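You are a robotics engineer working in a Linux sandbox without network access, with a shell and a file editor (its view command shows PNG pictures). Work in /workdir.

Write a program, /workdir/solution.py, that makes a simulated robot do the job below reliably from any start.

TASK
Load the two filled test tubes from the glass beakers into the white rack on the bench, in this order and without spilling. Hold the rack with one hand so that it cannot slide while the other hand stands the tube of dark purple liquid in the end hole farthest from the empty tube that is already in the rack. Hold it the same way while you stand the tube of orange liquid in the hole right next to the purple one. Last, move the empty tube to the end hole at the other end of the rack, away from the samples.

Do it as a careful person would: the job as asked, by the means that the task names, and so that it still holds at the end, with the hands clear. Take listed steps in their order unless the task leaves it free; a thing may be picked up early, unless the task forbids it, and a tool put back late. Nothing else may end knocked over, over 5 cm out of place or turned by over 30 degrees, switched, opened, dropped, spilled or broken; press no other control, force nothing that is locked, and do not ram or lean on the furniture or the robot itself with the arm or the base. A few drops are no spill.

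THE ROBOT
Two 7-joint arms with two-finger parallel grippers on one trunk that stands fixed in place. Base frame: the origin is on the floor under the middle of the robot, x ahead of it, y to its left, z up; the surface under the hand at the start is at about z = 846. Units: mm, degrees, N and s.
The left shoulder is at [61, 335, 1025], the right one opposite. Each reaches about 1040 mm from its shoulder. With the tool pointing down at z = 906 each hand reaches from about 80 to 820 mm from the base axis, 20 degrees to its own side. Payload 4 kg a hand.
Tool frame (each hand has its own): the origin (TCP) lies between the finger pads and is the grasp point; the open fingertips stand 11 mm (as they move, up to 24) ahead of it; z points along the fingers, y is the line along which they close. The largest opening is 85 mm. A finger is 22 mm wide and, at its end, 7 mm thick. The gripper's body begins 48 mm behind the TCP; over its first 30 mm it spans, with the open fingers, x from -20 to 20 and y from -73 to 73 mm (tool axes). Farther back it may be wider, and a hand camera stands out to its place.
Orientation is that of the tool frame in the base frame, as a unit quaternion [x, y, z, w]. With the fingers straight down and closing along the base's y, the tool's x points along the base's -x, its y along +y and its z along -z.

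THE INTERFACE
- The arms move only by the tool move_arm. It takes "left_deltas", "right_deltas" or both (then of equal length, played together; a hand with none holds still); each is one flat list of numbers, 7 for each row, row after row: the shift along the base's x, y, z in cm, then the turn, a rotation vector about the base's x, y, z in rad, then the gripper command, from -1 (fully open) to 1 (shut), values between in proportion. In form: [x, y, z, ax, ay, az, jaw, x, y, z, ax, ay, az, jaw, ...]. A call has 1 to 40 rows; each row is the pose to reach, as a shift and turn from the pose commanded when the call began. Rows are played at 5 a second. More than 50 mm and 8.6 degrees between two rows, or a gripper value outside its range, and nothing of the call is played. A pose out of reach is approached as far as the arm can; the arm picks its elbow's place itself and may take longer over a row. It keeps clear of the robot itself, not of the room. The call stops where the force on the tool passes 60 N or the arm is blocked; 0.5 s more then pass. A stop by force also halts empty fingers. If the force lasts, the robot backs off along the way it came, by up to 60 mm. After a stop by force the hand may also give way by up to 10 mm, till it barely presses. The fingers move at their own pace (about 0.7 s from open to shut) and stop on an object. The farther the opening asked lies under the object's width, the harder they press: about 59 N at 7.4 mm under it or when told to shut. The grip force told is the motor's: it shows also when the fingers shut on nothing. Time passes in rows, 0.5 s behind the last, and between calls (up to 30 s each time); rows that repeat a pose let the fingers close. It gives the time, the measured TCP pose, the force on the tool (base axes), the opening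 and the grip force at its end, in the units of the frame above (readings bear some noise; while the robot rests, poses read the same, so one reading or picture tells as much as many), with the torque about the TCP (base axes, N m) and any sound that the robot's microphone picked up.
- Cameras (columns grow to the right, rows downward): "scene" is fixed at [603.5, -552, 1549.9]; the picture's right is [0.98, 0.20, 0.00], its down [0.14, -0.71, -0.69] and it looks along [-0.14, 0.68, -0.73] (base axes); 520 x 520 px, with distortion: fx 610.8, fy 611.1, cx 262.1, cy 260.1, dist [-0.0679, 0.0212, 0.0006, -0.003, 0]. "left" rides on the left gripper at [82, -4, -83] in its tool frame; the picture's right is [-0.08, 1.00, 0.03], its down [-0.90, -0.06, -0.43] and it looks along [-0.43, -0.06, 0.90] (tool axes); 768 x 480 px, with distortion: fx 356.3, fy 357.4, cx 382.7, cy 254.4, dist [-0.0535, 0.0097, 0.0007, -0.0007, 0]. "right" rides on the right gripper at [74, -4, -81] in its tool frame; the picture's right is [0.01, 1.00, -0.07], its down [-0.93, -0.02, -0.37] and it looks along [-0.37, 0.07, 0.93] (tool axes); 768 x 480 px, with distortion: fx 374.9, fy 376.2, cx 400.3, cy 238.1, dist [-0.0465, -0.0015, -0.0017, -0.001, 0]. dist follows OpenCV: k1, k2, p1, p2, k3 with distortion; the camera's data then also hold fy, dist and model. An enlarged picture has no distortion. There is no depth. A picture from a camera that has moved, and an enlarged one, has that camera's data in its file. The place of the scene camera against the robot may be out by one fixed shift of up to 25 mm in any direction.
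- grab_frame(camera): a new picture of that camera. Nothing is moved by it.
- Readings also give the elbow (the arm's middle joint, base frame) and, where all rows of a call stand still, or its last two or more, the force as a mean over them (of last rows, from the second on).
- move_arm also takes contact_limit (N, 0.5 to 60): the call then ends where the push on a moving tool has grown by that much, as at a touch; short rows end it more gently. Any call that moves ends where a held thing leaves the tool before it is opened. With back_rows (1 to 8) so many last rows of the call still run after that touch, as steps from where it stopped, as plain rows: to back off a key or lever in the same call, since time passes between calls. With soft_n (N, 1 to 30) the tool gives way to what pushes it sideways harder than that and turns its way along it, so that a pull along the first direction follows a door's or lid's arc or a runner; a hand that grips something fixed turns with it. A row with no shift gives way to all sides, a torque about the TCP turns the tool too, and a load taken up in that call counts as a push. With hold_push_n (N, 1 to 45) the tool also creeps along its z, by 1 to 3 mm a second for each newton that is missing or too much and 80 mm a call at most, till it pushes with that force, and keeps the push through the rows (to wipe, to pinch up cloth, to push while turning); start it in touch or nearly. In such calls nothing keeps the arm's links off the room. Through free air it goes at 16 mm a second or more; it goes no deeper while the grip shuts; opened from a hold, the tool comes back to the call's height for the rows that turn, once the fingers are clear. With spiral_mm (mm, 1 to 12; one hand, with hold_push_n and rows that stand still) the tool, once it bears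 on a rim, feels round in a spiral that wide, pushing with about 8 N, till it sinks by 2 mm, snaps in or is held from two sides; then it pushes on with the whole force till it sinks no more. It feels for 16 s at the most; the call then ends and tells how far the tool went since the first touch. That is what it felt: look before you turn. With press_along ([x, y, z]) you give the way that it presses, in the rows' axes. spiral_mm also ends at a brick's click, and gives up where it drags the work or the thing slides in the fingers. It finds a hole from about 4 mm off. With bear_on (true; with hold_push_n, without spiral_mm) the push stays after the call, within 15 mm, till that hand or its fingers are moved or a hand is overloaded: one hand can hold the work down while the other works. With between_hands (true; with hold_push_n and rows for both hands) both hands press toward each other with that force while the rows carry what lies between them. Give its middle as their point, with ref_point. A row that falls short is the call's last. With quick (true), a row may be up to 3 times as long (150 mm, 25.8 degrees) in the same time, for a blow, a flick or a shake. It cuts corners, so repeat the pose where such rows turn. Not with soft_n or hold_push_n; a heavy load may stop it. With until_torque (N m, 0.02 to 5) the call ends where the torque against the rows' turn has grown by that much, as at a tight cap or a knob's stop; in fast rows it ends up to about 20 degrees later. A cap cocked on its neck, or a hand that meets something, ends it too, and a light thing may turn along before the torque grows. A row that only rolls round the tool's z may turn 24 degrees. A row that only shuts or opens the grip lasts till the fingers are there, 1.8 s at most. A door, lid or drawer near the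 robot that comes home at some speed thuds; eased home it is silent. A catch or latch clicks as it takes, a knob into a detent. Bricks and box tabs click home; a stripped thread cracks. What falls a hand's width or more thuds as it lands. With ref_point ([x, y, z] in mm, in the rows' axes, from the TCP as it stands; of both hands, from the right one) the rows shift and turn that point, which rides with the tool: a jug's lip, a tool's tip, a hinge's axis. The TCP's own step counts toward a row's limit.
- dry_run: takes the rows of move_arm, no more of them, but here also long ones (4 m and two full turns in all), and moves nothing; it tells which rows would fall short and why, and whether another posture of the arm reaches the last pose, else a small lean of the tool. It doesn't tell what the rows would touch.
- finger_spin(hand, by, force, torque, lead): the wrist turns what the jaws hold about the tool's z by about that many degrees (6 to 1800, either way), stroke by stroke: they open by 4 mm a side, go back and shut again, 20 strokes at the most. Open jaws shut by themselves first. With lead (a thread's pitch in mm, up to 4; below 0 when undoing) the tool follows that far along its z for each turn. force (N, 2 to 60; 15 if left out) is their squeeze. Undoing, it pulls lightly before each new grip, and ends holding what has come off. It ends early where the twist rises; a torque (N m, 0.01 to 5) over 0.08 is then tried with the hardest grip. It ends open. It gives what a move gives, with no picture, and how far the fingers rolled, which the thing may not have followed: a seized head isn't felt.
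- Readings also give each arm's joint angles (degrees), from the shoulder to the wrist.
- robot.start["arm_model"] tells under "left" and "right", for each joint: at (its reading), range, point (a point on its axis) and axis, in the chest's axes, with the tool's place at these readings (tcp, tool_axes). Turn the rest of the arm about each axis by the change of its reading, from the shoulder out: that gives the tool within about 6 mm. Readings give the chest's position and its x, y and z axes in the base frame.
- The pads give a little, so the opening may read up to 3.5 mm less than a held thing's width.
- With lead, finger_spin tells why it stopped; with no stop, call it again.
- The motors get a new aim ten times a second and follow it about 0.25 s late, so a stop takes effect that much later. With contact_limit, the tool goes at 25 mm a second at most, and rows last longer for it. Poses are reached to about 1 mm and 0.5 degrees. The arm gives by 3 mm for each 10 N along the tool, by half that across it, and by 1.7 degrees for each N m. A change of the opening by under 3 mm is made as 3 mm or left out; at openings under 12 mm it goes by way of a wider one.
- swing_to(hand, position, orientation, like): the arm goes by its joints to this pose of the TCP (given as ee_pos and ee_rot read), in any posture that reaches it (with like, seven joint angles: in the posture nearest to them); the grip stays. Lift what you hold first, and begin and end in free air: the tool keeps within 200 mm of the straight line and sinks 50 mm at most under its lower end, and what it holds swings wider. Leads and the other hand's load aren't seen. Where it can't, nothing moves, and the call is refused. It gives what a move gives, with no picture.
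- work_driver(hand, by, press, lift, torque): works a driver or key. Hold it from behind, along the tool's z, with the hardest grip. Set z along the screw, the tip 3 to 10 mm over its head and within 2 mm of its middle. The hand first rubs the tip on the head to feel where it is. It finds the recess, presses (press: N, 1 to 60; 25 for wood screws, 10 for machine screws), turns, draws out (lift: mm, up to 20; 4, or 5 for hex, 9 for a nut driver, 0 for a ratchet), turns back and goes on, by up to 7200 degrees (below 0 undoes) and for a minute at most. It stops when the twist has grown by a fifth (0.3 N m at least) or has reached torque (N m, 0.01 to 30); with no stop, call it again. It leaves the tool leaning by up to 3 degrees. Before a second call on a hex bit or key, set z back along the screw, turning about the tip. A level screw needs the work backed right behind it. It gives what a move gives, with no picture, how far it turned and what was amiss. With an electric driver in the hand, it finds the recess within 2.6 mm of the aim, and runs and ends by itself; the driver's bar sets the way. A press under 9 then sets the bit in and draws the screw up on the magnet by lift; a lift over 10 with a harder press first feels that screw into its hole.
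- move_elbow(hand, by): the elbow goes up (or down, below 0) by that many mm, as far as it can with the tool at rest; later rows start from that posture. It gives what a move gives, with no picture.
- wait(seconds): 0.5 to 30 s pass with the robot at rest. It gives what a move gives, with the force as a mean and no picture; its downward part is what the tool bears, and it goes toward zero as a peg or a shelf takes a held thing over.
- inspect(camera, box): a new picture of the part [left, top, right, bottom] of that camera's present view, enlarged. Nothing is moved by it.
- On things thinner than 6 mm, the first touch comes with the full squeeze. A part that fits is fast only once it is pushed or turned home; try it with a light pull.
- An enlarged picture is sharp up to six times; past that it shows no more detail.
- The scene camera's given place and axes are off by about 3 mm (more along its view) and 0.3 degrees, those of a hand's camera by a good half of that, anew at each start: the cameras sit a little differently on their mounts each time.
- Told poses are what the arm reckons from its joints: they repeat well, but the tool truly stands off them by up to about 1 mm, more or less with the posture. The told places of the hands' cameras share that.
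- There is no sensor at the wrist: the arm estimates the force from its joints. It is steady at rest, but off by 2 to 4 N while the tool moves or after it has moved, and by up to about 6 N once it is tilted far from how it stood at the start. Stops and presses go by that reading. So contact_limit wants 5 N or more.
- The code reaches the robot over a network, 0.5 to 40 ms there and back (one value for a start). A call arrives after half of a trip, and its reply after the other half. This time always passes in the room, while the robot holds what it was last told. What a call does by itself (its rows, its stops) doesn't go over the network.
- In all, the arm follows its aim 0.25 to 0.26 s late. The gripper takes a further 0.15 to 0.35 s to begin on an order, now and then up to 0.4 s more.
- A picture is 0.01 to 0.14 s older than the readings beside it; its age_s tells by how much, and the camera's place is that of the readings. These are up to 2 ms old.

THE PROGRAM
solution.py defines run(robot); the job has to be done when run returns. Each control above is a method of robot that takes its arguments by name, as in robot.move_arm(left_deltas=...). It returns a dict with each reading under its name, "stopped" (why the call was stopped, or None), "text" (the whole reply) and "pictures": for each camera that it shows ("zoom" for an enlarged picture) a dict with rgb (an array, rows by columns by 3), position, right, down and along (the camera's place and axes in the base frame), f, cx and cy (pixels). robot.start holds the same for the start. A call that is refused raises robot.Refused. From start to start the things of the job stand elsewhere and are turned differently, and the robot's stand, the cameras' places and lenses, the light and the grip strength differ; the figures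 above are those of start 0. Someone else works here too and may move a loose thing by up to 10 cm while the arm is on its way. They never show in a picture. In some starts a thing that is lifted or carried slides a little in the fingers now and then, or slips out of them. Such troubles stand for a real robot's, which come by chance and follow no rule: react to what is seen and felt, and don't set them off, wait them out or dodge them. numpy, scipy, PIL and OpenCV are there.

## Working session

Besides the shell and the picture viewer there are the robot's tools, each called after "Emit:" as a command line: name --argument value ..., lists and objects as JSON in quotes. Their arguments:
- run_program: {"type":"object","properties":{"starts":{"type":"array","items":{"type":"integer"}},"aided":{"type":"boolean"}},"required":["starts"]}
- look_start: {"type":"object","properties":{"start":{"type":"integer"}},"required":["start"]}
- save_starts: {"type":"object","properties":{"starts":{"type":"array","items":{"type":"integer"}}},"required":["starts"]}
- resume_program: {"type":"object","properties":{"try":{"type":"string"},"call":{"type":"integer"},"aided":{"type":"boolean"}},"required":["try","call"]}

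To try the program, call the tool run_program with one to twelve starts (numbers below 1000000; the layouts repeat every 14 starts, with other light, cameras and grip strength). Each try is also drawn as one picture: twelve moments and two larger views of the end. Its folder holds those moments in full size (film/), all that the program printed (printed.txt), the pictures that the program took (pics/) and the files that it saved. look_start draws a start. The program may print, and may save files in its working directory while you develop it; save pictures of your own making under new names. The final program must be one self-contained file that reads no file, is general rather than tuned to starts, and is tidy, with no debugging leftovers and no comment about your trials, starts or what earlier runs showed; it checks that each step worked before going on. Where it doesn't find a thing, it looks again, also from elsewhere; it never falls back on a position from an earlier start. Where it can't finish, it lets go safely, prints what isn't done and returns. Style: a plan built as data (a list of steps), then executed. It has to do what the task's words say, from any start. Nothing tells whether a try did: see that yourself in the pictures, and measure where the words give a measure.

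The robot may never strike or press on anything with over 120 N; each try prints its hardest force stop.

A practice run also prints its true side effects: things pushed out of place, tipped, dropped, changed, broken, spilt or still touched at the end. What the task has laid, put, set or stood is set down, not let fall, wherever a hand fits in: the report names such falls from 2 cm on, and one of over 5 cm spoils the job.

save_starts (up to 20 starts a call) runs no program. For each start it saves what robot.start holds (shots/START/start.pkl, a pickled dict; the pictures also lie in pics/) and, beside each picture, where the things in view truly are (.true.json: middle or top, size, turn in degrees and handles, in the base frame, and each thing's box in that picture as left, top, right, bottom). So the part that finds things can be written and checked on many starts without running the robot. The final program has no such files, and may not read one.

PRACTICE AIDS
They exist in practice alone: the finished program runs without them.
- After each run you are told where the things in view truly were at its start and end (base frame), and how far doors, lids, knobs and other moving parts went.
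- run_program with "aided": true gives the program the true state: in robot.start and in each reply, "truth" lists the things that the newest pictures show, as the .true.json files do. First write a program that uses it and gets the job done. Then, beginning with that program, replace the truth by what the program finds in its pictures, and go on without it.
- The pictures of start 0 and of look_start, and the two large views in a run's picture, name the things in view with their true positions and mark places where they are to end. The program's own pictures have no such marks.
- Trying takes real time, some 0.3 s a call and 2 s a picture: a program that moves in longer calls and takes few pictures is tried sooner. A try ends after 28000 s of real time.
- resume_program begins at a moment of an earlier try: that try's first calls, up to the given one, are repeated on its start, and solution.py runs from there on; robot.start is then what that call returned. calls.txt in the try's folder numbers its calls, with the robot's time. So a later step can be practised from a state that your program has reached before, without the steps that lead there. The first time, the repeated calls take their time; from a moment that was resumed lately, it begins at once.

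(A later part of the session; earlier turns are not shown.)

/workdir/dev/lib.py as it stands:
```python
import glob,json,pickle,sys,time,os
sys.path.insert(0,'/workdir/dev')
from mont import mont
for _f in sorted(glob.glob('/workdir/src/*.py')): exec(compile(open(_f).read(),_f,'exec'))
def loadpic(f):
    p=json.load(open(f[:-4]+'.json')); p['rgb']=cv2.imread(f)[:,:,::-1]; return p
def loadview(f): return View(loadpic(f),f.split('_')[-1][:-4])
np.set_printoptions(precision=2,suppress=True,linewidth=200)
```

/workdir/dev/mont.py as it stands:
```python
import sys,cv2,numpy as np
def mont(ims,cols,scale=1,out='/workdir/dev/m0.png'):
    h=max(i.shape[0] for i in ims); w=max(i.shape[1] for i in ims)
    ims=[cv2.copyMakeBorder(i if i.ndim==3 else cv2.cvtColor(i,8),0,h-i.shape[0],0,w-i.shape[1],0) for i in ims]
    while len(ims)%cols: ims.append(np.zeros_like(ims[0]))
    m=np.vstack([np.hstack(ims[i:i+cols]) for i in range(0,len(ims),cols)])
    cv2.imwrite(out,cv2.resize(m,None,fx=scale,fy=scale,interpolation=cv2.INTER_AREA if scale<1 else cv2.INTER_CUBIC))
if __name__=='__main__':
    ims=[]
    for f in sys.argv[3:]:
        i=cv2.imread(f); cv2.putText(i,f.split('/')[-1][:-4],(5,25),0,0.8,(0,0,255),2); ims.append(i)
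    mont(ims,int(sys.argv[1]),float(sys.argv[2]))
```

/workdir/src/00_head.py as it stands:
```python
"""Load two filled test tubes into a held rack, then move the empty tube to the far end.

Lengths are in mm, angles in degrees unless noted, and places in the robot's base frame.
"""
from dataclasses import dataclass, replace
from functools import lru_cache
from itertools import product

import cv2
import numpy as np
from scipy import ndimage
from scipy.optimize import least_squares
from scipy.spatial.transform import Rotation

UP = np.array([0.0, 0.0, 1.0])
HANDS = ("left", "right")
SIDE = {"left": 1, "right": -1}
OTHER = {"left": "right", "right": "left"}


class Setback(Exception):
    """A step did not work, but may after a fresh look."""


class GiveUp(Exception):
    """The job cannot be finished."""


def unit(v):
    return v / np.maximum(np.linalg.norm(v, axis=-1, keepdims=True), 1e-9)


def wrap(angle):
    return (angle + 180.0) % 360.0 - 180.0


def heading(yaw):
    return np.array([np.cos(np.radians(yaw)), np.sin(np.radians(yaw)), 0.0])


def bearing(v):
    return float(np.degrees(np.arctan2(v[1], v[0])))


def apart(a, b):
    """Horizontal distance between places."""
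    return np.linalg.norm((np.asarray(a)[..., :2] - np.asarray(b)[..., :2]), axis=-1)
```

```bash
cd /workdir; cat > src/05_body.py <<'EOF'
# ---------------------------------------------------------------- the robot's shape and reach
# A pose is [x, y, z, yaw, tilt, roll] of the TCP. The hand camera stands out toward yaw, and
# tilt swings the fingers from straight down toward that side. A ball is [x, y, z, radius].

FULL_GAP = 85.0
PAD_LENGTH = 37.5
FINGERS_DOWN = np.diag([1.0, -1.0, -1.0])
TRUNK = np.array([[20, 0, z, 45] for z in range(900, 1700, 60)]
                 + [[85, y, 850, 65] for y in range(-420, 421, 60)], float)


def frames(poses):
    """Tool axes, as matrix columns, of one pose or many."""
    poses = np.asarray(poses, float)
    angles = poses[..., 3:].reshape(-1, 3) * [1, -1, 1]
    turned = Rotation.from_euler("ZYX", angles, degrees=True).as_matrix() @ FINGERS_DOWN
    return turned.reshape(poses.shape[:-1] + (3, 3))


def to_pose(position, frame, near_yaw):
    yaw, pitch, roll = Rotation.from_matrix(frame @ FINGERS_DOWN).as_euler("ZYX", degrees=True)
    return np.array([*position, near_yaw + wrap(yaw - near_yaw), -pitch, roll])


def shifted(pose, by):
    return pose + np.r_[by, 0, 0, 0]


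def at_height(pose, z):
    pose = np.array(pose, float)
    pose[..., 2] = z
    return pose


def fingertip(gap):
    """How far the fingertips stand ahead of the TCP at an opening."""
    return float(np.interp(gap, [20, 46, 65, 85], [24.3, 22.0, 18.0, 11.0]))


def hand_boxes(gap):
    """The hand as boxes [low corner, high corner] in the tool frame."""
    half, tip = gap / 2, fingertip(gap)
    span = max(66, half + 32)
    finger = np.array([[[-11, half, tip - PAD_LENGTH], [11, half + 7.5, tip]],
                       [[-9, half + 7, tip - 45], [9, half + 14, tip - 6]],
                       [[-14, half + 1, tip - 62], [14, half + 32, tip - 39]]])
    body = np.array([[[-20, -half - 14, -85], [20, half + 14, tip - 62]],
                     [[-14, -span, -95], [14, span, tip - 66]],
                     [[-20, -43, -105], [20, 43, -50]],
                     [[-39, -39, -260], [39, 39, -103]],
                     [[-57, -24, -121], [-30, 24, -83]],
                     [[35, -48, -167], [81, 48, -137]],
                     [[35, -14, -128], [70, 14, -100]],
                     [[60, -22, -120], [101, 22, -79]]])
    return np.concatenate([finger, np.sort(finger * [1, -1, 1], axis=1), body])


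def hand_solids(pose, gap, margin):
    """Corner points of each of the hand's boxes, in the base frame."""
    boxes = hand_boxes(gap) + np.array([[-margin], [margin]])
    return [np.array(list(product(*box.T))) @ frames(pose).T + pose[:3] for box in boxes]


def hand_balls(pose, gap):
    balls = []
    for low, high in hand_boxes(gap):
        radius = (high - low).min() / 2
        counts = np.ceil((high - low - 2 * radius) / max(1.2 * radius, 12)).astype(int) + 1
        axes = [np.linspace(a + radius, b - radius, n) for a, b, n in zip(low, high, counts)]
        balls += [[*centre, 1.15 * radius] for centre in product(*axes)]
    balls = np.array(balls)
    return np.c_[balls[:, :3] @ frames(pose).T + pose[:3], balls[:, 3]]


def string_of_balls(start, end, radius, count):
    centres = np.linspace(start, end, count, axis=-2)
    return np.concatenate([centres, np.full(centres.shape[:-1] + (1,), radius)], axis=-1)


def hand_room(poses, gap, balls):
    """For each pose, the least distance from the hand to the balls."""
    boxes = hand_boxes(gap).astype(np.float32)
    middle, half = boxes.mean(axis=1), (boxes[:, 1] - boxes[:, 0]) / 2
    room = []
    for pose, frame in zip(poses, frames(poses)):
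        local = ((balls[:, :3] - pose[:3]) @ frame).astype(np.float32)
        near = (np.abs(local - [22, 0, -118]) < [150, 145, 215] + balls[:, 3:]).all(axis=1)
        out = np.abs(local[near, None] - middle) - half
        distance = np.linalg.norm(np.maximum(out, 0), axis=-1) + np.minimum(out.max(axis=-1), 0)
        room.append((distance - balls[near, 3:]).min(initial=70.0))
    return np.array(room)


def ball_room(groups, balls):
    """For each group of balls, its least distance to the other balls."""
    a, b = groups[..., :3], balls[:, :3]
    square = (a * a).sum(-1)[..., None] + (b * b).sum(-1) - 2 * a @ b.T
    distance = np.sqrt(np.maximum(square, 0)) - groups[..., 3:] - balls[:, 3]
    return distance.min(axis=(-1, -2), initial=70.0)


class Arm:
    """Predicts an arm's joints along a path of the tool, moving them as little as it can."""

    def __init__(self, start, hand):
        model = start["arm_model"][hand]
        chest, axes = np.array(start["chest position"]), np.array(start["chest axes"])
        self.zero = np.array(model["at"])
        self.axes = unit(np.array(model["axis"])) @ axes
        self.points = np.array(list(model["point"]) + [model["tcp"]]) @ axes + chest
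        self.tool = (np.array(model["tool_axes"]) @ axes).T
        self.limits = np.array(model["range"], float)
        self.limits[3, 0] += 12  # a nearly straight elbow follows poorly
        self.shoulder = self.points[1]

    def forward(self, joints):
        """Points on the joint axes and the TCP, the joint axes, and the tool frame."""
        turn = np.broadcast_to(np.eye(3), (len(joints), 3, 3))
        points, axes = [np.tile(self.points[0], (len(joints), 1))], []
        for i, angle in enumerate(np.radians(joints - self.zero).T):
            axes.append(turn @ self.axes[i])
            turn = turn @ Rotation.from_rotvec(angle[:, None] * self.axes[i]).as_matrix()
            points.append(points[-1] + turn @ (self.points[i + 1] - self.points[i]))
        return np.stack(points, axis=1), np.stack(axes, axis=1), turn @ self.tool

    def follow(self, joints, paths):
        """Joints along paths [path, step, pose], and each step's margin to the joints' ends."""
        joints = np.array(np.broadcast_to(joints, (len(paths), 7)), float)
        track, margins = [], []
        for poses in paths.transpose(1, 0, 2):
            wanted = frames(poses)
            for _ in range(3):
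                points, axes, tool = self.forward(joints)
                twist = Rotation.from_matrix(wanted @ tool.transpose(0, 2, 1)).as_rotvec()
                error = np.c_[poses[:, :3] - points[:, 7], 300 * twist]
                rates = np.concatenate([np.cross(axes, points[:, 7:] - points[:, :7]), 300 * axes], axis=2)
                pull = np.linalg.solve(rates.transpose(0, 2, 1) @ rates + 50 * np.eye(6), error[..., None])
                joints = joints + np.clip(np.degrees(rates @ pull)[..., 0], -25, 25)
            margin = np.minimum(joints - self.limits[:, 0], self.limits[:, 1] - joints).min(axis=1)
            margins.append(np.where(np.linalg.norm(error, axis=1) < 4, margin, np.minimum(margin, -10)))
            track.append(joints)
        return np.stack(track, axis=1), np.stack(margins, axis=1)

    def balls(self, joints):
        """Upper arm, forearm and wrist as balls, for each set of joint angles."""
        points = self.forward(np.atleast_2d(joints))[0]
        return np.concatenate([string_of_balls(points[:, 2], points[:, 3], 55, 4),
                               string_of_balls(points[:, 3], points[:, 5], 50, 7),
                               string_of_balls(points[:, 5], points[:, 6], 44, 4)[:, 1:3]], axis=1)


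EOF
cat > src/10_view.py <<'EOF'
# ---------------------------------------------------------------- pictures

LEVEL_FOCAL = 330.0
LEVEL_HALF = 460


class View:
    """A picture with its camera model and a mask of the pixels that the robot does not hide."""

    def __init__(self, picture, camera):
        self.camera = camera
        self.rgb = np.log(np.asarray(picture["rgb"], np.float32) + 25.0)
        self.grey = self.rgb.mean(axis=2)
        self.origin = np.array(picture["position"], float)
        self.axes = np.array([picture["right"], picture["down"], picture["along"]], float)
        self.focal = np.array([picture["f"], picture.get("fy", picture["f"])], float)
        self.centre = np.array([picture["cx"], picture["cy"]], float)
        self.dist = np.array(picture.get("dist", np.zeros(5)), float)
        self.free = np.ones(self.grey.shape, np.float32)

    def project(self, points):
        """Pixel places of points; those outside the lens's field land far off the picture."""
        local = (points - self.origin) @ self.axes.T
        depth = np.maximum(local[..., 2], 1e-3)
        x, y = np.clip(local[..., 0] / depth, -30, 30), np.clip(local[..., 1] / depth, -30, 30)
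        fade = np.minimum(1.0, 3.0 / np.maximum(x * x + y * y, 1e-9))
        xx, yy, xy = x * x * fade, y * y * fade, x * y * fade
        r2 = xx + yy
        k1, k2, p1, p2, k3 = self.dist
        gain = 1 + r2 * (k1 + r2 * (k2 + r2 * k3))
        bent = np.stack([x * gain + 2 * p1 * xy + p2 * (r2 + 2 * xx),
                         y * gain + 2 * p2 * xy + p1 * (r2 + 2 * yy)], axis=-1)
        return bent * self.focal + self.centre - 0.5

    def pixel_size(self, point):
        return max((point - self.origin) @ self.axes[2], 1.0) / self.focal[0]

    def slant(self, point):
        """Angle between the line of sight to a point and straight down."""
        return np.degrees(np.arctan2(apart(point, self.origin), self.origin[2] - point[2]))

    def sample(self, points, image=None):
        """Log brightness at a 2-d array of points, and whether each is in plain sight."""
        pixels = np.clip(self.project(points), -9000, 9000).astype(np.float32)
        values = cv2.remap(self.grey if image is None else image, pixels, None, cv2.INTER_LINEAR,
                           borderMode=cv2.BORDER_REPLICATE)
        return values, cv2.remap(self.free, pixels, None, cv2.INTER_LINEAR) > 0.99

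    def sees(self, points):
        return self.sample(np.atleast_2d(points)[None])[1][0]

    def hide(self, solids):
        """Mask convex solids, each given by points on its outside."""
        for points in solids:
            depth = (points - self.origin) @ self.axes[2]
            if depth.mean() > 25:
                pixels = self.project(points[depth > 5]).astype(np.int32)
                cv2.fillConvexPoly(self.free, cv2.convexHull(pixels), 0.0)

    @cached_property
    def lines(self):
        """Dark lines as seen straight down from the camera: doubled direction (2) and sight (1)."""
        reach = np.full(2, LEVEL_HALF)
        grey, seen = self.sample(self.origin + level_grid(-reach, reach, -LEVEL_FOCAL, 1))
        xx, xy, yy = (ndimage.gaussian_filter(grey, 1.3, order) for order in ((2, 0), (1, 1), (0, 2)))
        spread = np.hypot(xx - yy, 2 * xy) + 1e-9
        depth = np.clip(xx + yy, 0, spread)
        noise = max(4 * np.median(spread[seen]) if seen.any() else 0, 0.007)
        seen = ndimage.minimum_filter(seen, 7)
        weight = seen * depth ** 2 / (depth ** 2 + noise ** 2) / spread
        return np.dstack([(xx - yy) * weight, 2 * xy * weight, seen]).astype(np.float32)

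    def lines_on(self, grid):
        """The dark lines, cast onto a horizontal grid."""
        zoom = LEVEL_FOCAL / max(self.origin[2] - grid[0, 0, 2], 1.0)
        step = zoom * (grid[1, 0, 0] - grid[0, 0, 0])
        row, column = zoom * (grid[0, 0, :2] - self.origin[:2]) + LEVEL_HALF
        return cv2.warpAffine(self.lines, np.array([[step, 0, column], [0, step, row]]), grid.shape[1::-1],
                              flags=cv2.INTER_LINEAR | cv2.WARP_INVERSE_MAP)


def level_grid(low, high, z, step):
    """Points of a horizontal grid, indexed [x, y]."""
    x, y = np.meshgrid(np.arange(low[0], high[0], step), np.arange(low[1], high[1], step), indexing="ij")
    return np.stack([x, y, np.full(x.shape, float(z))], axis=-1)


def peaks(score, floor, size, most):
    """Indices of the highest local maxima of a score map."""
    found = np.argwhere((score > floor) & (score == ndimage.maximum_filter(score, size)))
    return sorted(map(tuple, found), key=lambda index: -score[index])[:most]


def crest(profiles, offsets):
    """Place and height of the maximum of each profile, between its samples."""
    rows = np.arange(len(profiles))
    at = profiles[:, 1:-1].argmax(axis=1) + 1
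    before, top, after = profiles[rows, at - 1], profiles[rows, at], profiles[rows, at + 1]
    part = np.clip(0.5 * (after - before) / np.maximum(2 * top - before - after, 1e-9), -1, 1)
    return offsets[at] + part * (offsets[1] - offsets[0]), top


EOF
sed -i 's/from functools import lru_cache/from functools import cached_property, lru_cache/' src/00_head.py
cat > src/20_rack.py <<'EOF'
# ---------------------------------------------------------------- the rack
# Proportions of the rack and the tubes; their common scale is measured at each start.

RACK_LENGTH, RACK_WIDTH, RACK_HEIGHT, RACK_FLOOR = 168.0, 44.0, 75.0, 4.0
HOLES, PITCH, HOLE_WIDTH, PLATE = 6, 26.0, 21.0, 3.0
TUBE_LENGTH, TUBE_RADIUS, MOUTH_RADIUS = 150.0, 9.0, 8.9
LIQUID_RADIUS, LIQUID_HEIGHT = 7.6, 65.0
WORK_AREA = (np.array([190.0, -540.0]), np.array([860.0, 560.0]))


@dataclass(frozen=True)
class Rack:
    """The middle of the top plate, the direction in which the holes are counted, and the scale."""

    x: float
    y: float
    z: float
    yaw: float
    scale: float

    @property
    def top(self):
        return np.array([self.x, self.y, self.z])

    @property
    def axes(self):
        return np.array([heading(self.yaw), heading(self.yaw + 90), UP])

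    @property
    def bench(self):
        return self.z - RACK_HEIGHT * self.scale

    @property
    def mouth_height(self):
        """Height of the mouth of a tube that stands upright."""
        return self.bench + (RACK_FLOOR + TUBE_LENGTH) * self.scale

    def place(self, local):
        return self.top + self.scale * np.asarray(local, float) @ self.axes

    def local(self, points):
        return (points - self.top) @ self.axes.T / self.scale

    def hole(self, index):
        return self.place([(index - (HOLES - 1) / 2) * PITCH, 0, 0])

    def covers(self, points, margin):
        return (np.abs(self.local(points)[..., :2]) < np.array([RACK_LENGTH, RACK_WIDTH]) / 2 + margin).all(-1)

    def balls(self):
        local = list(product(np.linspace(-76, 76, 13), (-14, 0, 14), (-8, -37, -67)))
        return np.c_[self.place(local), np.full(len(local), 9 * self.scale)]


@lru_cache
def plate_edges():
    """Points on the edges of the top plate, and the directions that lead off the plate there."""
    points, normals = [], []
    for normal in np.array([[1, 0, 0], [-1, 0, 0], [0, 1, 0], [0, -1, 0]], float):
        along = np.cross(UP, normal)
        row = [[(hole - (HOLES - 1) / 2) * PITCH, 0, 0] + normal * HOLE_WIDTH / 2 + along * offset
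               for hole in range(HOLES) for offset in (-7.5, -2.5, 2.5, 7.5)]
        half = np.array([RACK_LENGTH, RACK_WIDTH, 0]) / 2
        row += [half * (normal + along * part) for part in np.linspace(-0.9, 0.9, 18 if normal[1] else 8)]
        points += row
        normals += [normal] * len(row)
    return np.array(points), np.array(normals)


@lru_cache(maxsize=1)
def plate_spectra(shape, step):
    """Spectra of the top plate's outline at every third degree, for grids of this shape and step."""
    x, y = np.meshgrid(*[np.arange(-100, 100.01, 0.5)] * 2, indexing="ij")
    holes = (np.abs(x % PITCH - PITCH / 2) < HOLE_WIDTH / 2) & (np.abs(y) < HOLE_WIDTH / 2)
    plate = (np.abs(x) < RACK_LENGTH / 2) & (np.abs(y) < RACK_WIDTH / 2)
    plate = 0.5 * plate - (holes & (np.abs(x) < HOLES * PITCH / 2))
    plate = ndimage.gaussian_filter(plate.astype(np.float32), step)
    spectra = {}
    for yaw in range(0, 180, 3):
        turn = cv2.getRotationMatrix2D((200, 200), yaw, 0.5 / step)
        turn[:, 2] += np.array(shape[::-1]) // 2 - 200
        spectra[yaw] = cv2.dft(np.fft.ifftshift(cv2.warpAffine(plate, turn, shape[::-1])))
    return spectra


def plate_matches(views, z, scale):
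    """The best match of the top plate at a given height and scale: (score, rack)."""
    step, shape = 2.5, (320, 512)
    low = np.mean(WORK_AREA, axis=0) - np.array(shape) * step * scale / 2
    grid = level_grid(low, low + (np.array(shape) - 0.5) * step * scale, z, step * scale)
    edges = np.zeros(shape, np.float32)
    for view in views:
        grey, seen = view.sample(grid, cv2.GaussianBlur(view.grey, None, 0.8))
        slope = np.array(np.gradient(grey)) * ndimage.minimum_filter(seen, 3)
        slope /= np.hypot(*slope) + 0.03
        edges -= np.gradient(slope[0], axis=0) + np.gradient(slope[1], axis=1)
    spectrum, matches = cv2.dft(edges), []
    for yaw, plate in plate_spectra(shape, step).items():
        score = cv2.idft(cv2.mulSpectrums(spectrum, plate, 0, conjB=True), flags=cv2.DFT_SCALE)
        _, best, _, (column, row) = cv2.minMaxLoc(score)
        matches.append((best, Rack(*grid[row, column], yaw, scale)))
    return max(matches, key=lambda match: match[0])


def rack_evidence(view, rack):
    """How well a picture bears a rack out, up to 1, and which share of its edges is in sight."""
    points, normals = plate_edges()
    reach = np.clip(1.5 * view.pixel_size(rack.top), 1.5, 2.5) * np.array([-1, 1])
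    grey, seen = view.sample(rack.place(points[:, None] + normals[:, None] * reach[:, None]))
    seen = seen.all(axis=1)
    return (np.tanh((grey[:, 0] - grey[:, 1]) / 0.06) * seen).sum() / max(seen.sum(), 50), seen.mean()


def rack_support(views, rack):
    """Evidence for a rack from the two pictures that show it best."""
    return np.mean(sorted(rack_evidence(view, rack)[0] for view in views)[-2:])


def edge_planes(view, rack, reach):
    """Plate edges that a picture shows: points on the rack, and normals of the planes of sight."""
    local, normals = plate_edges()
    points, outward = rack.place(local), normals @ rack.axes
    pixel = view.pixel_size(rack.top)
    offsets = np.arange(-reach - pixel, reach + pixel + 1e-6, min(pixel / 2, 0.4))
    grey, seen = view.sample(points[:, None] + outward[:, None] * offsets[:, None])
    found, strength = crest(-ndimage.gaussian_filter1d(grey, 1.5, axis=1, order=1, mode="nearest"), offsets)
    sight = view.origin - points
    wall = PLATE * (sight * outward).sum(axis=1) / np.maximum(sight[:, 2], 1)
    clear = seen.all(axis=1) & (wall < 0.5) & (strength * pixel / (offsets[1] - offsets[0]) > 0.012)
    planes = unit(np.cross(sight - outward * found[:, None], np.cross(UP, outward)))
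    return local[clear], planes[clear]


def fit_rack(views, rack, free=("x", "y", "z", "yaw", "scale")):
    """Move a rack's free values until its edges lie on those in the pictures."""
    for reach in (3.5, 2.5, 1.5, 1.0):
        sightings = [(view.origin, *edge_planes(view, rack, reach)) for view in views]
        if sum(len(local) for _, local, _ in sightings) < 20:
            break

        def misfit(values):
            trial = replace(rack, **dict(zip(free, values)))
            return np.concatenate([((trial.place(local) - origin) * planes).sum(axis=1)
                                   for origin, local, planes in sightings])

        best = least_squares(misfit, [getattr(rack, name) for name in free], loss="cauchy",
                             f_scale=0.4 * reach, x_scale="jac")
        rack = replace(rack, **dict(zip(free, best.x)))
    return rack


def discover_rack(views):
    """Find the rack without knowing its height or size; None if the pictures don't show it."""
    found = []
    for view in views[-2:]:
        _, guess = max((plate_matches([view], view.origin[2] - drop, 1.0) for drop in np.geomspace(310, 660, 20)),
                       key=lambda match: match[0])
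        guess = fit_rack([view], guess, ("x", "y", "z", "yaw"))
        along_sight = [Rack(*(view.origin + scale * (guess.top - view.origin)), guess.yaw, scale)
                       for scale in np.arange(0.8, 1.2, 0.004)]
        guess = max(along_sight, key=lambda rack: sum(rack_evidence(other, rack)[0] for other in views))
        rack = fit_rack([other for other in views if rack_evidence(other, guess)[0] > 0.25], guess)
        backers = [other.origin for other in views if rack_evidence(other, rack)[0] > 0.45]
        if any(apart(a, b) > 100 for a in backers for b in backers):
            found.append(rack)
    return max(found, key=lambda rack: rack_support(views, rack), default=None)


EOF
cat >> dev/lib.py <<'EOF'
def posefrom(l,h): return to_pose(l[h+'_ee_pos'],Rotation.from_quat(l[h+'_ee_rot']).as_matrix(),0)
def survey(s):
    T,out=pickle.load(open(f'/workdir/runs/005_start{s}/truth.pkl','rb')); V=[]
    for f,(t,l) in zip(sorted(glob.glob(f'/workdir/runs/005_start{s}/pics/*.png'))[3:],out):
        v=loadview(f)
        for h in HANDS: v.hide(hand_solids(posefrom(l,h),l[h+'_finger_gap'],1.5))
        V.append(v)
    allT={(t['name'],tuple(t.get('centre',[0]))):t for tt,l in out for t in tt}
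    return V,T,list(allT.values())
def rgb8(v): return (np.exp(v.rgb)-25).clip(0,255).astype(np.uint8)[:,:,::-1].copy()
EOF
cat > dev/t4.py <<'EOF'
from lib import *
for s in [0,4,8,9,12]:
    V,T,A=survey(s); t=time.time()
    r=discover_rack(V[-2:]); print(s,T[0]['centre'],T[0]['yaw'],T[0]['foot_top_z'],round(T[0]['size'][0]/168,3),round(time.time()-t,1))
    if r:
        print('   ',np.round(list(r.__dict__.values()),3).tolist(),np.array([rack_evidence(v,r)[0] for v in V]))
        r=fit_rack([v for v in V if rack_evidence(v,r)[0]>0.3],r); print('   ',np.round(list(r.__dict__.values()),3).tolist(),np.array([rack_evidence(v,r)[0] for v in V]))
for s in range(20):
    d=pickle.load(open(f'shots/{s}/start.pkl','rb')); T=json.load(open(f'shots/{s}/pics/000_scene.true.json'))['things']
    V=[View(d['pictures'][h],h) for h in HANDS]
    for v in V:
        for h in HANDS: v.hide(hand_solids(posefrom(d,h),85,1.5))
    r=discover_rack(V); t=T[0]
    print(s, r and (np.array([r.x-t['centre'][0],r.y-t['centre'][1],r.z-t['foot_top_z'][1],wrap(2*(r.yaw-t['yaw']))/2,r.scale*168-t['size'][0]]),np.array([rack_evidence(v,r) for v in V]).ravel()))
V,T,A=survey(4)
mont([(rgb8(v)*(0.5+0.5*v.free[...,None])+(1-v.free[...,None])*[0,0,80]).astype(np.uint8) for v in V[-2:]],2)
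EOF
python3 dev/t4.py
```

```text
0 [479.0, -27.0, 886.0] 176.0 [846.0, 925.0] 1.054 1.8
4 [469.0, 46.0, 780.0] 100.0 [745.0, 814.0] 0.923 1.6
8 [536.0, 177.0, 797.0] -18.0 [762.0, 833.0] 0.946 1.7
9 [555.0, 129.0, 874.0] -99.0 [835.0, 914.0] 1.054 1.7
12 [537.0, 177.0, 791.0] -62.0 [755.0, 827.0] 0.952 1.7
0 None
1 None
2 None
3 None
4 None
5 None
6 None
7 None
8 None
9 None
10 None
11 None
12 None
13 None
14 None
15 None
16 None
17 None
18 None
19 None
```

View /workdir/dev/m0.png

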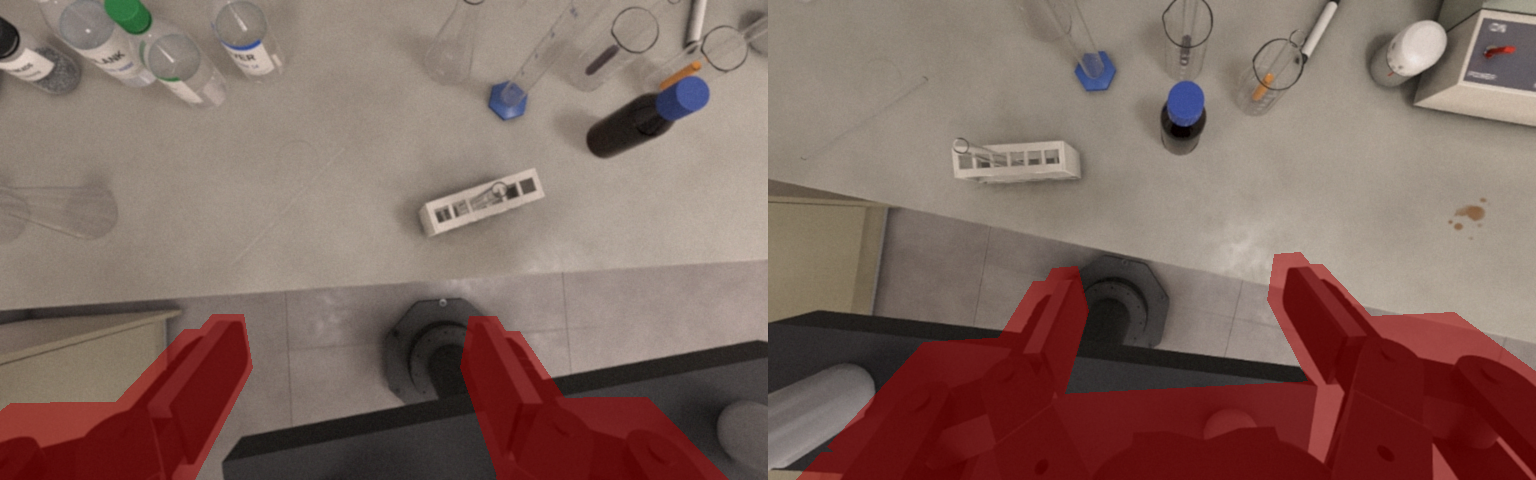

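```bash
cd /workdir; cat > dev/t5.py <<'EOF'
from lib import *
for s in [4,12]:
    V,T,A=survey(s); t=T[0]
    r=Rack(*t['centre'][:2],t['foot_top_z'][1],t['yaw'],t['size'][0]/168); print(r)
    print(np.array([rack_evidence(v,r)[0] for v in V]))
    for v in V[-2:]: print(plate_matches([v],r.z,r.scale))
    print(fit_rack(V[-2:],r))
EOF
python3 dev/t5.py | sed 's/np.float64//g'
```

```text
Rack(x=469.0, y=46.0, z=814.0, yaw=100.0, scale=0.9226190476190477)
[ 0.   -0.22  0.   -0.29  0.13 -0.18  0.21 -0.03  0.04  0.04 -0.04 -0.17]
(173.80055236816406, Rack(x=(471.9494047619049), y=(44.598214285706945), z=(814.0), yaw=99, scale=0.9226190476190477))
(159.3498992919922, Rack(x=(469.6428571428573), y=(44.598214285706945), z=(814.0), yaw=99, scale=0.9226190476190477))
Rack(x=(469.93211905102186), y=(50.08830107865688), z=(812.2718492320348), yaw=(100.08117301503108), scale=(0.9477143897492321))
Rack(x=537.0, y=177.0, z=827.0, yaw=-62.0, scale=0.9523809523809523)
[-0.12  0.13 -0.24  0.14 -0.18  0.16 -0.1   0.04 -0.16  0.16 -0.29  0.18]
(172.14132690429688, Rack(x=(534.5238095238094), y=(176.6666666666755), z=(827.0), yaw=117, scale=0.9523809523809523))
(176.64349365234375, Rack(x=(534.5238095238094), y=(169.52380952381827), z=(827.0), yaw=117, scale=0.9523809523809523))
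Rack(x=(534.4073811930015), y=(176.3897035550894), z=(825.5718151114627), yaw=(-61.74381829646783), scale=(0.9479409377095305))
```

```bash
cd /workdir; sed -i 's/\* PITCH, 0, 0\] + normal \* HOLE_WIDTH/* PITCH, 0, 0] - normal * HOLE_WIDTH/' src/20_rack.py; python3 dev/t4.py | sed 's/array//g'
```

```text
0 [479.0, -27.0, 886.0] 176.0 [846.0, 925.0] 1.054 2.0
    [477.844, -27.773, 925.928, 175.682, 1.054] [0.86 0.97 0.93 0.97 0.9  0.5  0.98 0.91 1.   0.99 0.92 0.99]
    [479.288, -27.858, 925.533, 175.769, 1.055] [0.93 0.51 0.93 0.55 0.93 0.52 1.   0.84 1.   0.92 0.93 0.95]
4 [469.0, 46.0, 780.0] 100.0 [745.0, 814.0] 0.923 2.0
    [470.838, 43.673, 814.641, 99.734, 0.924] [0.98 0.96 0.96 0.97 0.99 0.75 0.93 0.71 0.96 0.94 0.95 0.87]
    [470.553, 43.505, 814.448, 99.878, 0.926] [0.99 0.96 0.96 0.97 0.99 0.8  0.92 0.79 0.97 0.95 0.95 0.89]
8 [536.0, 177.0, 797.0] -18.0 [762.0, 833.0] 0.946 2.2
    [536.0, 177.269, 831.413, 161.872, 0.95] [0.96 0.99 0.89 0.34 0.9  0.6  0.64 0.8  0.96 0.99 0.98 0.97]
    [534.728, 176.127, 833.542, 161.793, 0.944] [0.98 0.97 0.95 0.65 0.97 0.98 0.9  0.94 0.8  0.99 0.93 0.94]
9 [555.0, 129.0, 874.0] -99.0 [835.0, 914.0] 1.054 1.9
    [559.747, 122.061, 891.492, 80.803, 1.108] [ 0.27  0.33 -0.39  0.15 -0.08  0.15 -0.39 -0.08  0.31  0.5   0.97  0.76]
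    [559.693, 122.001, 891.958, 80.78, 1.108] [ 0.28  0.3  -0.38  0.17 -0.07  0.11 -0.38 -0.08  0.32  0.5   0.97  0.76]
12 [537.0, 177.0, 791.0] -62.0 [755.0, 827.0] 0.952 2.0
    [536.339, 175.968, 820.632, 118.204, 0.959] [0.99 0.95 0.86 0.92 0.63 0.89 0.11 0.84 0.88 0.96 0.92 0.95]
    [535.387, 175.459, 823.972, 118.25, 0.954] [0.99 0.5  0.91 0.85 0.95 0.89 0.89 0.89 0.94 0.94 0.92 0.65]
0 None
1 (([ 0.73,  1.  ,  2.64,  0.6 , -2.76]), ([0.97, 1.  , 0.49, 1.  ]))
2 (([-0.23,  3.69, -2.61,  0.36,  2.47]), ([0.81, 1.  , 0.96, 0.91]))
3 None
4 (([-0.42,  3.16,  4.55,  0.02, -1.8 ]), ([0.92, 1.  , 0.96, 0.74]))
5 (([ 1.13, -0.46, -0.37, -0.44, -0.3 ]), ([0.95, 1.  , 0.88, 1.  ]))
6 (([-1.05,  1.19,  2.26, -0.16, -1.8 ]), ([0.91, 1.  , 0.85, 1.  ]))
7 (([ -0.16,   1.09, -49.56,   0.17,  -0.58]), ([0.69, 1.  , 0.5 , 1.  ]))
8 (([-1.93,  1.63,  3.65, -0.2 , -0.95]), ([0.94, 1.  , 0.86, 1.  ]))
9 None
10 (([ 1.33,  4.1 , -5.96,  0.01,  1.4 ]), ([0.99, 1.  , 0.99, 1.  ]))
11 (([ 0.77,  2.17,  0.22, -0.16, -1.36]), ([0.94, 1.  , 0.89, 0.98]))
12 (([ 0.31,  1.11,  1.04,  0.2 , -1.09]), ([0.91, 1.  , 0.88, 1.  ]))
13 (([ 1.18,  1.04,  1.33, -0.32, -2.56]), ([0.97, 1.  , 0.71, 1.  ]))
14 (([ 3.11,  0.78, -2.45, -0.46,  1.28]), ([0.9 , 0.96, 0.91, 1.  ]))
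15 (([ 1.01, -0.03, -0.29,  0.56,  2.4 ]), ([0.97, 0.8 , 0.73, 1.  ]))
16 None
17 (([ 0.53,  1.98, -1.03,  0.06, -0.91]), ([0.99, 1.  , 0.91, 1.  ]))
18 (([ 0.07,  1.88, -2.05, -0.96,  1.02]), ([0.91, 1.  , 0.88, 0.85]))
19 (([ 1.78,  1.44, -2.71, -0.69,  0.81]), ([0.92, 1.  , 0.71, 0.65]))
```

```bash
cd /workdir; python3 - <<'EOF'
s=open('src/20_rack.py').read()
i=s.index('def rack_evidence'); 
s=s[:i]+'''def rack_evidence(view, rack):
    """How well a picture bears a rack out, up to 1."""
    points, normals = plate_edges()
    reach = np.clip(1.5 * view.pixel_size(rack.top), 1.5, 2.5) * np.array([-1, 1])
    grey, seen = view.sample(rack.place(points[:, None] + normals[:, None] * reach[:, None]))
    seen = seen.all(axis=1)
    return (np.tanh((grey[:, 0] - grey[:, 1]) / 0.06) * seen).sum() / max(seen.sum(), 50)


def edge_planes(view, rack, reach):
    """Plate edges that a picture shows: points on the rack, and normals of the planes of sight."""
    local, normals = plate_edges()
    points, outward = rack.place(local), normals @ rack.axes
    pixel = view.pixel_size(rack.top)
    offsets = np.arange(-reach - pixel, reach + pixel + 1e-6, np.clip(pixel / 2, 0.15, 0.4))
    grey, seen = view.sample(points[:, None] + outward[:, None] * offsets[:, None])
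    found, strength = crest(-ndimage.gaussian_filter1d(grey, 1.5, axis=1, order=1, mode="nearest"), offsets)
    sight = view.origin - points
    wall = PLATE * (sight * outward).sum(axis=1) / np.maximum(sight[:, 2], 1)
    clear = seen.all(axis=1) & (wall < 0.5) & (strength * pixel / (offsets[1] - offsets[0]) > 0.012)
    planes = unit(np.cross(sight - outward * found[:, None], np.cross(UP, outward)))
    return local[clear], planes[clear]


def fit_rack(view, rack, free):
    """Move a rack's free values until its edges lie on those in a picture."""
    for reach in (3.0, 2.0, 1.2):
        local, planes = edge_planes(view, rack, reach)
        before = np.array([getattr(rack, name) for name in free], float)

        def misfit(change):
            trial = replace(rack, **dict(zip(free, before + change)))
            return np.r_[((trial.place(local) - view.origin) * planes).sum(axis=1), 0.02 * change]

        best = least_squares(misfit, np.zeros(len(free)), loss="cauchy", f_scale=0.4 * reach)
        rack = replace(rack, **dict(zip(free, before + best.x)))
    return rack


def sight_rack(view, rack, reach=9):
    """The rack as one picture shows it near where it is expected, or None."""
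    shifts = np.arange(-reach, reach + 1, 3)
    near = [replace(rack, x=rack.x + x, y=rack.y + y) for x, y in product(shifts, shifts)]
    rack = fit_rack(view, max(near, key=lambda trial: rack_evidence(view, trial)), ("x", "y", "yaw"))
    return rack if rack_evidence(view, rack) > 0.62 else None


def search_rack(view, heights, scale):
    """The rack anywhere in one picture, at one of the given heights, or None."""
    _, guess = max((plate_match(view, z, scale) for z in heights), key=lambda match: match[0])
    free = ("x", "y", "yaw", "z")[:3 + (len(heights) > 1)]
    fits = [fit_rack(view, Rack(*guess.place([holes * PITCH, 0, 0]), guess.yaw, scale), free)
            for holes in (0, -1, 1)]
    rack = max(fits, key=lambda trial: rack_evidence(view, trial))
    whole = view.sees(rack.place(plate_edges()[0])).mean() > 0.9
    return rack if whole and rack_evidence(view, rack) > 0.7 else None


def cross_sightings(first, second):
    """The rack on which two (view, rack) sightings from different places agree, or None."""
    (view_a, a), (view_b, b) = first, second
    sights = np.array([(a.top - view_a.origin) / a.scale, (view_b.origin - b.top) / b.scale]).T
    baseline = view_b.origin - view_a.origin
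    scales = np.linalg.lstsq(sights, baseline, rcond=None)[0]
    if (np.linalg.norm(baseline) > 100 and np.linalg.norm(sights @ scales - baseline) < 14
            and abs(scales[0] - scales[1]) < 0.035 and abs(wrap(2 * (a.yaw - b.yaw))) < 8):
        middle = (view_a.origin + view_b.origin + sights @ (scales * [1, -1])) / 2
        return Rack(*middle, a.yaw, scales.mean())
    return None


def adjust_rack(views, rack):
    """Fit the rack to many pictures, along with a shift and turn of each hand camera on its mount."""
    sightings = [(view, sight_rack(view, rack)) for view in views]
    sightings = [(view, *edge_planes(view, seen, 1.2)) for view, seen in sightings if seen]
    spread = np.r_[[1.8] * 3, [0.003] * 3]
    before = np.array([rack.x, rack.y, rack.z, rack.yaw, rack.scale])

    def unpack(values):
        mounts = dict(zip(HANDS, values[5:].reshape(2, 6) * spread))
        return Rack(*(before + values[:5] * [1, 1, 1, 1, 0.01])), mounts

    def misfit(values):
        trial, mounts = unpack(values)
        errors = [0.01 * values[:5], np.repeat(values[5:], 25) / 5]
        for view, local, planes in sightings:
            shift, turn = mounts[view.camera].reshape(2, 3) @ view.axes
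            errors.append(0.5 * ((trial.place(local) - view.origin - shift)
                                 * (planes + np.cross(turn, planes))).sum(axis=1))
        return np.concatenate(errors)

    return unpack(least_squares(misfit, np.zeros(17), loss="soft_l1", f_scale=0.4).x)


'''
s=s.replace('''def plate_matches(views, z, scale):''','def plate_match(view, z, scale):').replace('''    edges = np.zeros(shape, np.float32)
    for view in views:
        grey, seen = view.sample(grid, cv2.GaussianBlur(view.grey, None, 0.8))
        slope = np.array(np.gradient(grey)) * ndimage.minimum_filter(seen, 3)
        slope /= np.hypot(*slope) + 0.03
        edges -= np.gradient(slope[0], axis=0) + np.gradient(slope[1], axis=1)
    spectrum, matches = cv2.dft(edges), []
''','''    grey, seen = view.sample(grid, cv2.GaussianBlur(view.grey, None, 0.8))
    slope = np.array(np.gradient(grey)) * ndimage.minimum_filter(seen, 3)
    slope /= np.hypot(*slope) + 0.03
    spectrum = cv2.dft(-np.gradient(slope[0], axis=0) - np.gradient(slope[1], axis=1))
    matches = []
''')
open('src/20_rack.py','w').write(s)
s=open('src/10_view.py').read()
s=s.replace('''    def project(self, points):''','''    def remount(self, change):
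        """Correct the camera's place by a shift and a turn (rad) along its own axes."""
        shift, turn = change.reshape(2, 3) @ self.axes
        self.origin = self.origin + shift
        self.axes = Rotation.from_rotvec(turn).apply(self.axes)

    def project(self, points):''')
open('src/10_view.py','w').write(s)
EOF
cat > dev/t4.py <<'EOF'
from lib import *
ims=[]
for s in [0,4,8,9,12]:
    V,T,A=survey(s); t=time.time()
    S=[(v,search_rack(v,v.origin[2]-np.geomspace(310,660,20),1.0)) for v in V[-2:]]
    r=cross_sightings(*S); print(s,T[0]['centre'],T[0]['yaw'],T[0]['foot_top_z'],round(T[0]['size'][0]/168,3),round(time.time()-t,1))
    print('   ',np.round(list(r.__dict__.values()),3).tolist())
    r,m=adjust_rack(V,r)
    for v in V: v.remount(m[v.camera])
    print('   ',np.round(list(r.__dict__.values()),3).tolist(),np.array([rack_evidence(v,r) for v in V]),round(time.time()-t,1))
    print('   ',*[x*[1,1,1,57,57,57] for x in m.values()])
    pickle.dump((r.__dict__,m),open(f'dev/cal{s}.pkl','wb'))
    if s in (4,8):
        t=time.time(); best=None
        for h in np.arange(40,320,4):
            g=level_grid(*WORK_AREA,r.bench+h,1.5)
            tot=sum(v.lines_on(g) for v in V); tot=cv2.GaussianBlur(tot,None,0.7)
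            c=np.hypot(tot[...,0],tot[...,1])/(tot[...,2]+1.5)*(tot[...,2]>2.5)
            if best is None: best=c*0;H=c*0
            H[c>best]=h; best=np.maximum(best,c)
        print(time.time()-t)
        hsv=np.dstack([(H/320*150),np.full(H.shape,255),np.clip((best-0.2)/0.3,0,1)*255]).astype(np.uint8)
        ims+= [cv2.cvtColor(hsv,cv2.COLOR_HSV2BGR)[::-1,::-1],(np.hypot(*V[7].lines[::-1,::-1].transpose(2,0,1)[:2])*255).astype(np.uint8)[200:650,90:830]]
mont(ims,2)
EOF
python3 dev/t4.py
```

```text
0 [479.0, -27.0, 886.0] 176.0 [846.0, 925.0] 1.054 2.1
    [478.487, -27.735, 925.926, 175.631, 1.054]
    [478.565, -28.013, 925.811, 175.724, 1.055] [0.93 0.99 0.93 0.97 0.93 0.5  1.   0.9  1.   0.98 0.93 0.98] 2.3
    [-0.45  0.84  0.07 -0.03  0.11 -0.04] [ 0.74 -0.56  0.11  0.06 -0.03  0.11]
4 [469.0, 46.0, 780.0] 100.0 [745.0, 814.0] 0.923 1.9
    [470.656, 43.726, 814.46, 99.511, 0.924]
    [470.065, 43.306, 816.142, 99.723, 0.924] [0.97 0.96 0.96 0.94 0.99 0.96 0.92 0.99 0.97 0.96 0.94 0.93] 2.1
    [ 0.4   0.38 -1.39 -0.08  0.03  0.08] [-0.23 -0.57  1.28  0.03 -0.14 -0.  ]
3.5162606239318848
8 [536.0, 177.0, 797.0] -18.0 [762.0, 833.0] 0.946 1.9
    [535.941, 177.292, 831.373, 161.893, 0.949]
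    [535.522, 175.845, 834.146, 161.598, 0.943] [0.96 0.95 0.96 0.63 0.97 0.99 0.94 0.95 0.94 0.99 0.97 0.92] 2.1
    [ 0.41  0.12 -1.37  0.1   0.02  0.29] [-0.23 -0.45  1.52  0.03 -0.09  0.05]
3.3940813541412354
9 [555.0, 129.0, 874.0] -99.0 [835.0, 914.0] 1.054 1.9
    [551.821, 127.381, 918.766, 80.762, 1.039]
    [553.191, 127.073, 914.186, 81.085, 1.052] [0.97 0.75 0.99 0.27 0.97 0.92 0.89 0.9  0.96 0.93 0.97 0.94] 2.1
    [-1.05  0.15 -2.26  0.06  0.1  -0.2 ] [ 0.89  0.35  2.41  0.11  0.2  -0.27]
12 [537.0, 177.0, 791.0] -62.0 [755.0, 827.0] 0.952 1.9
    [537.035, 175.973, 821.196, 118.182, 0.957]
    [535.947, 175.249, 825.304, 118.224, 0.953] [0.99 0.96 0.92 1.   0.96 0.93 0.9  0.92 0.94 0.99 0.92 0.98] 2.1
    [ 0.12 -0.26 -0.9   0.1   0.01  0.04] [-0.2   0.37  0.9   0.02 -0.23 -0.03]
```

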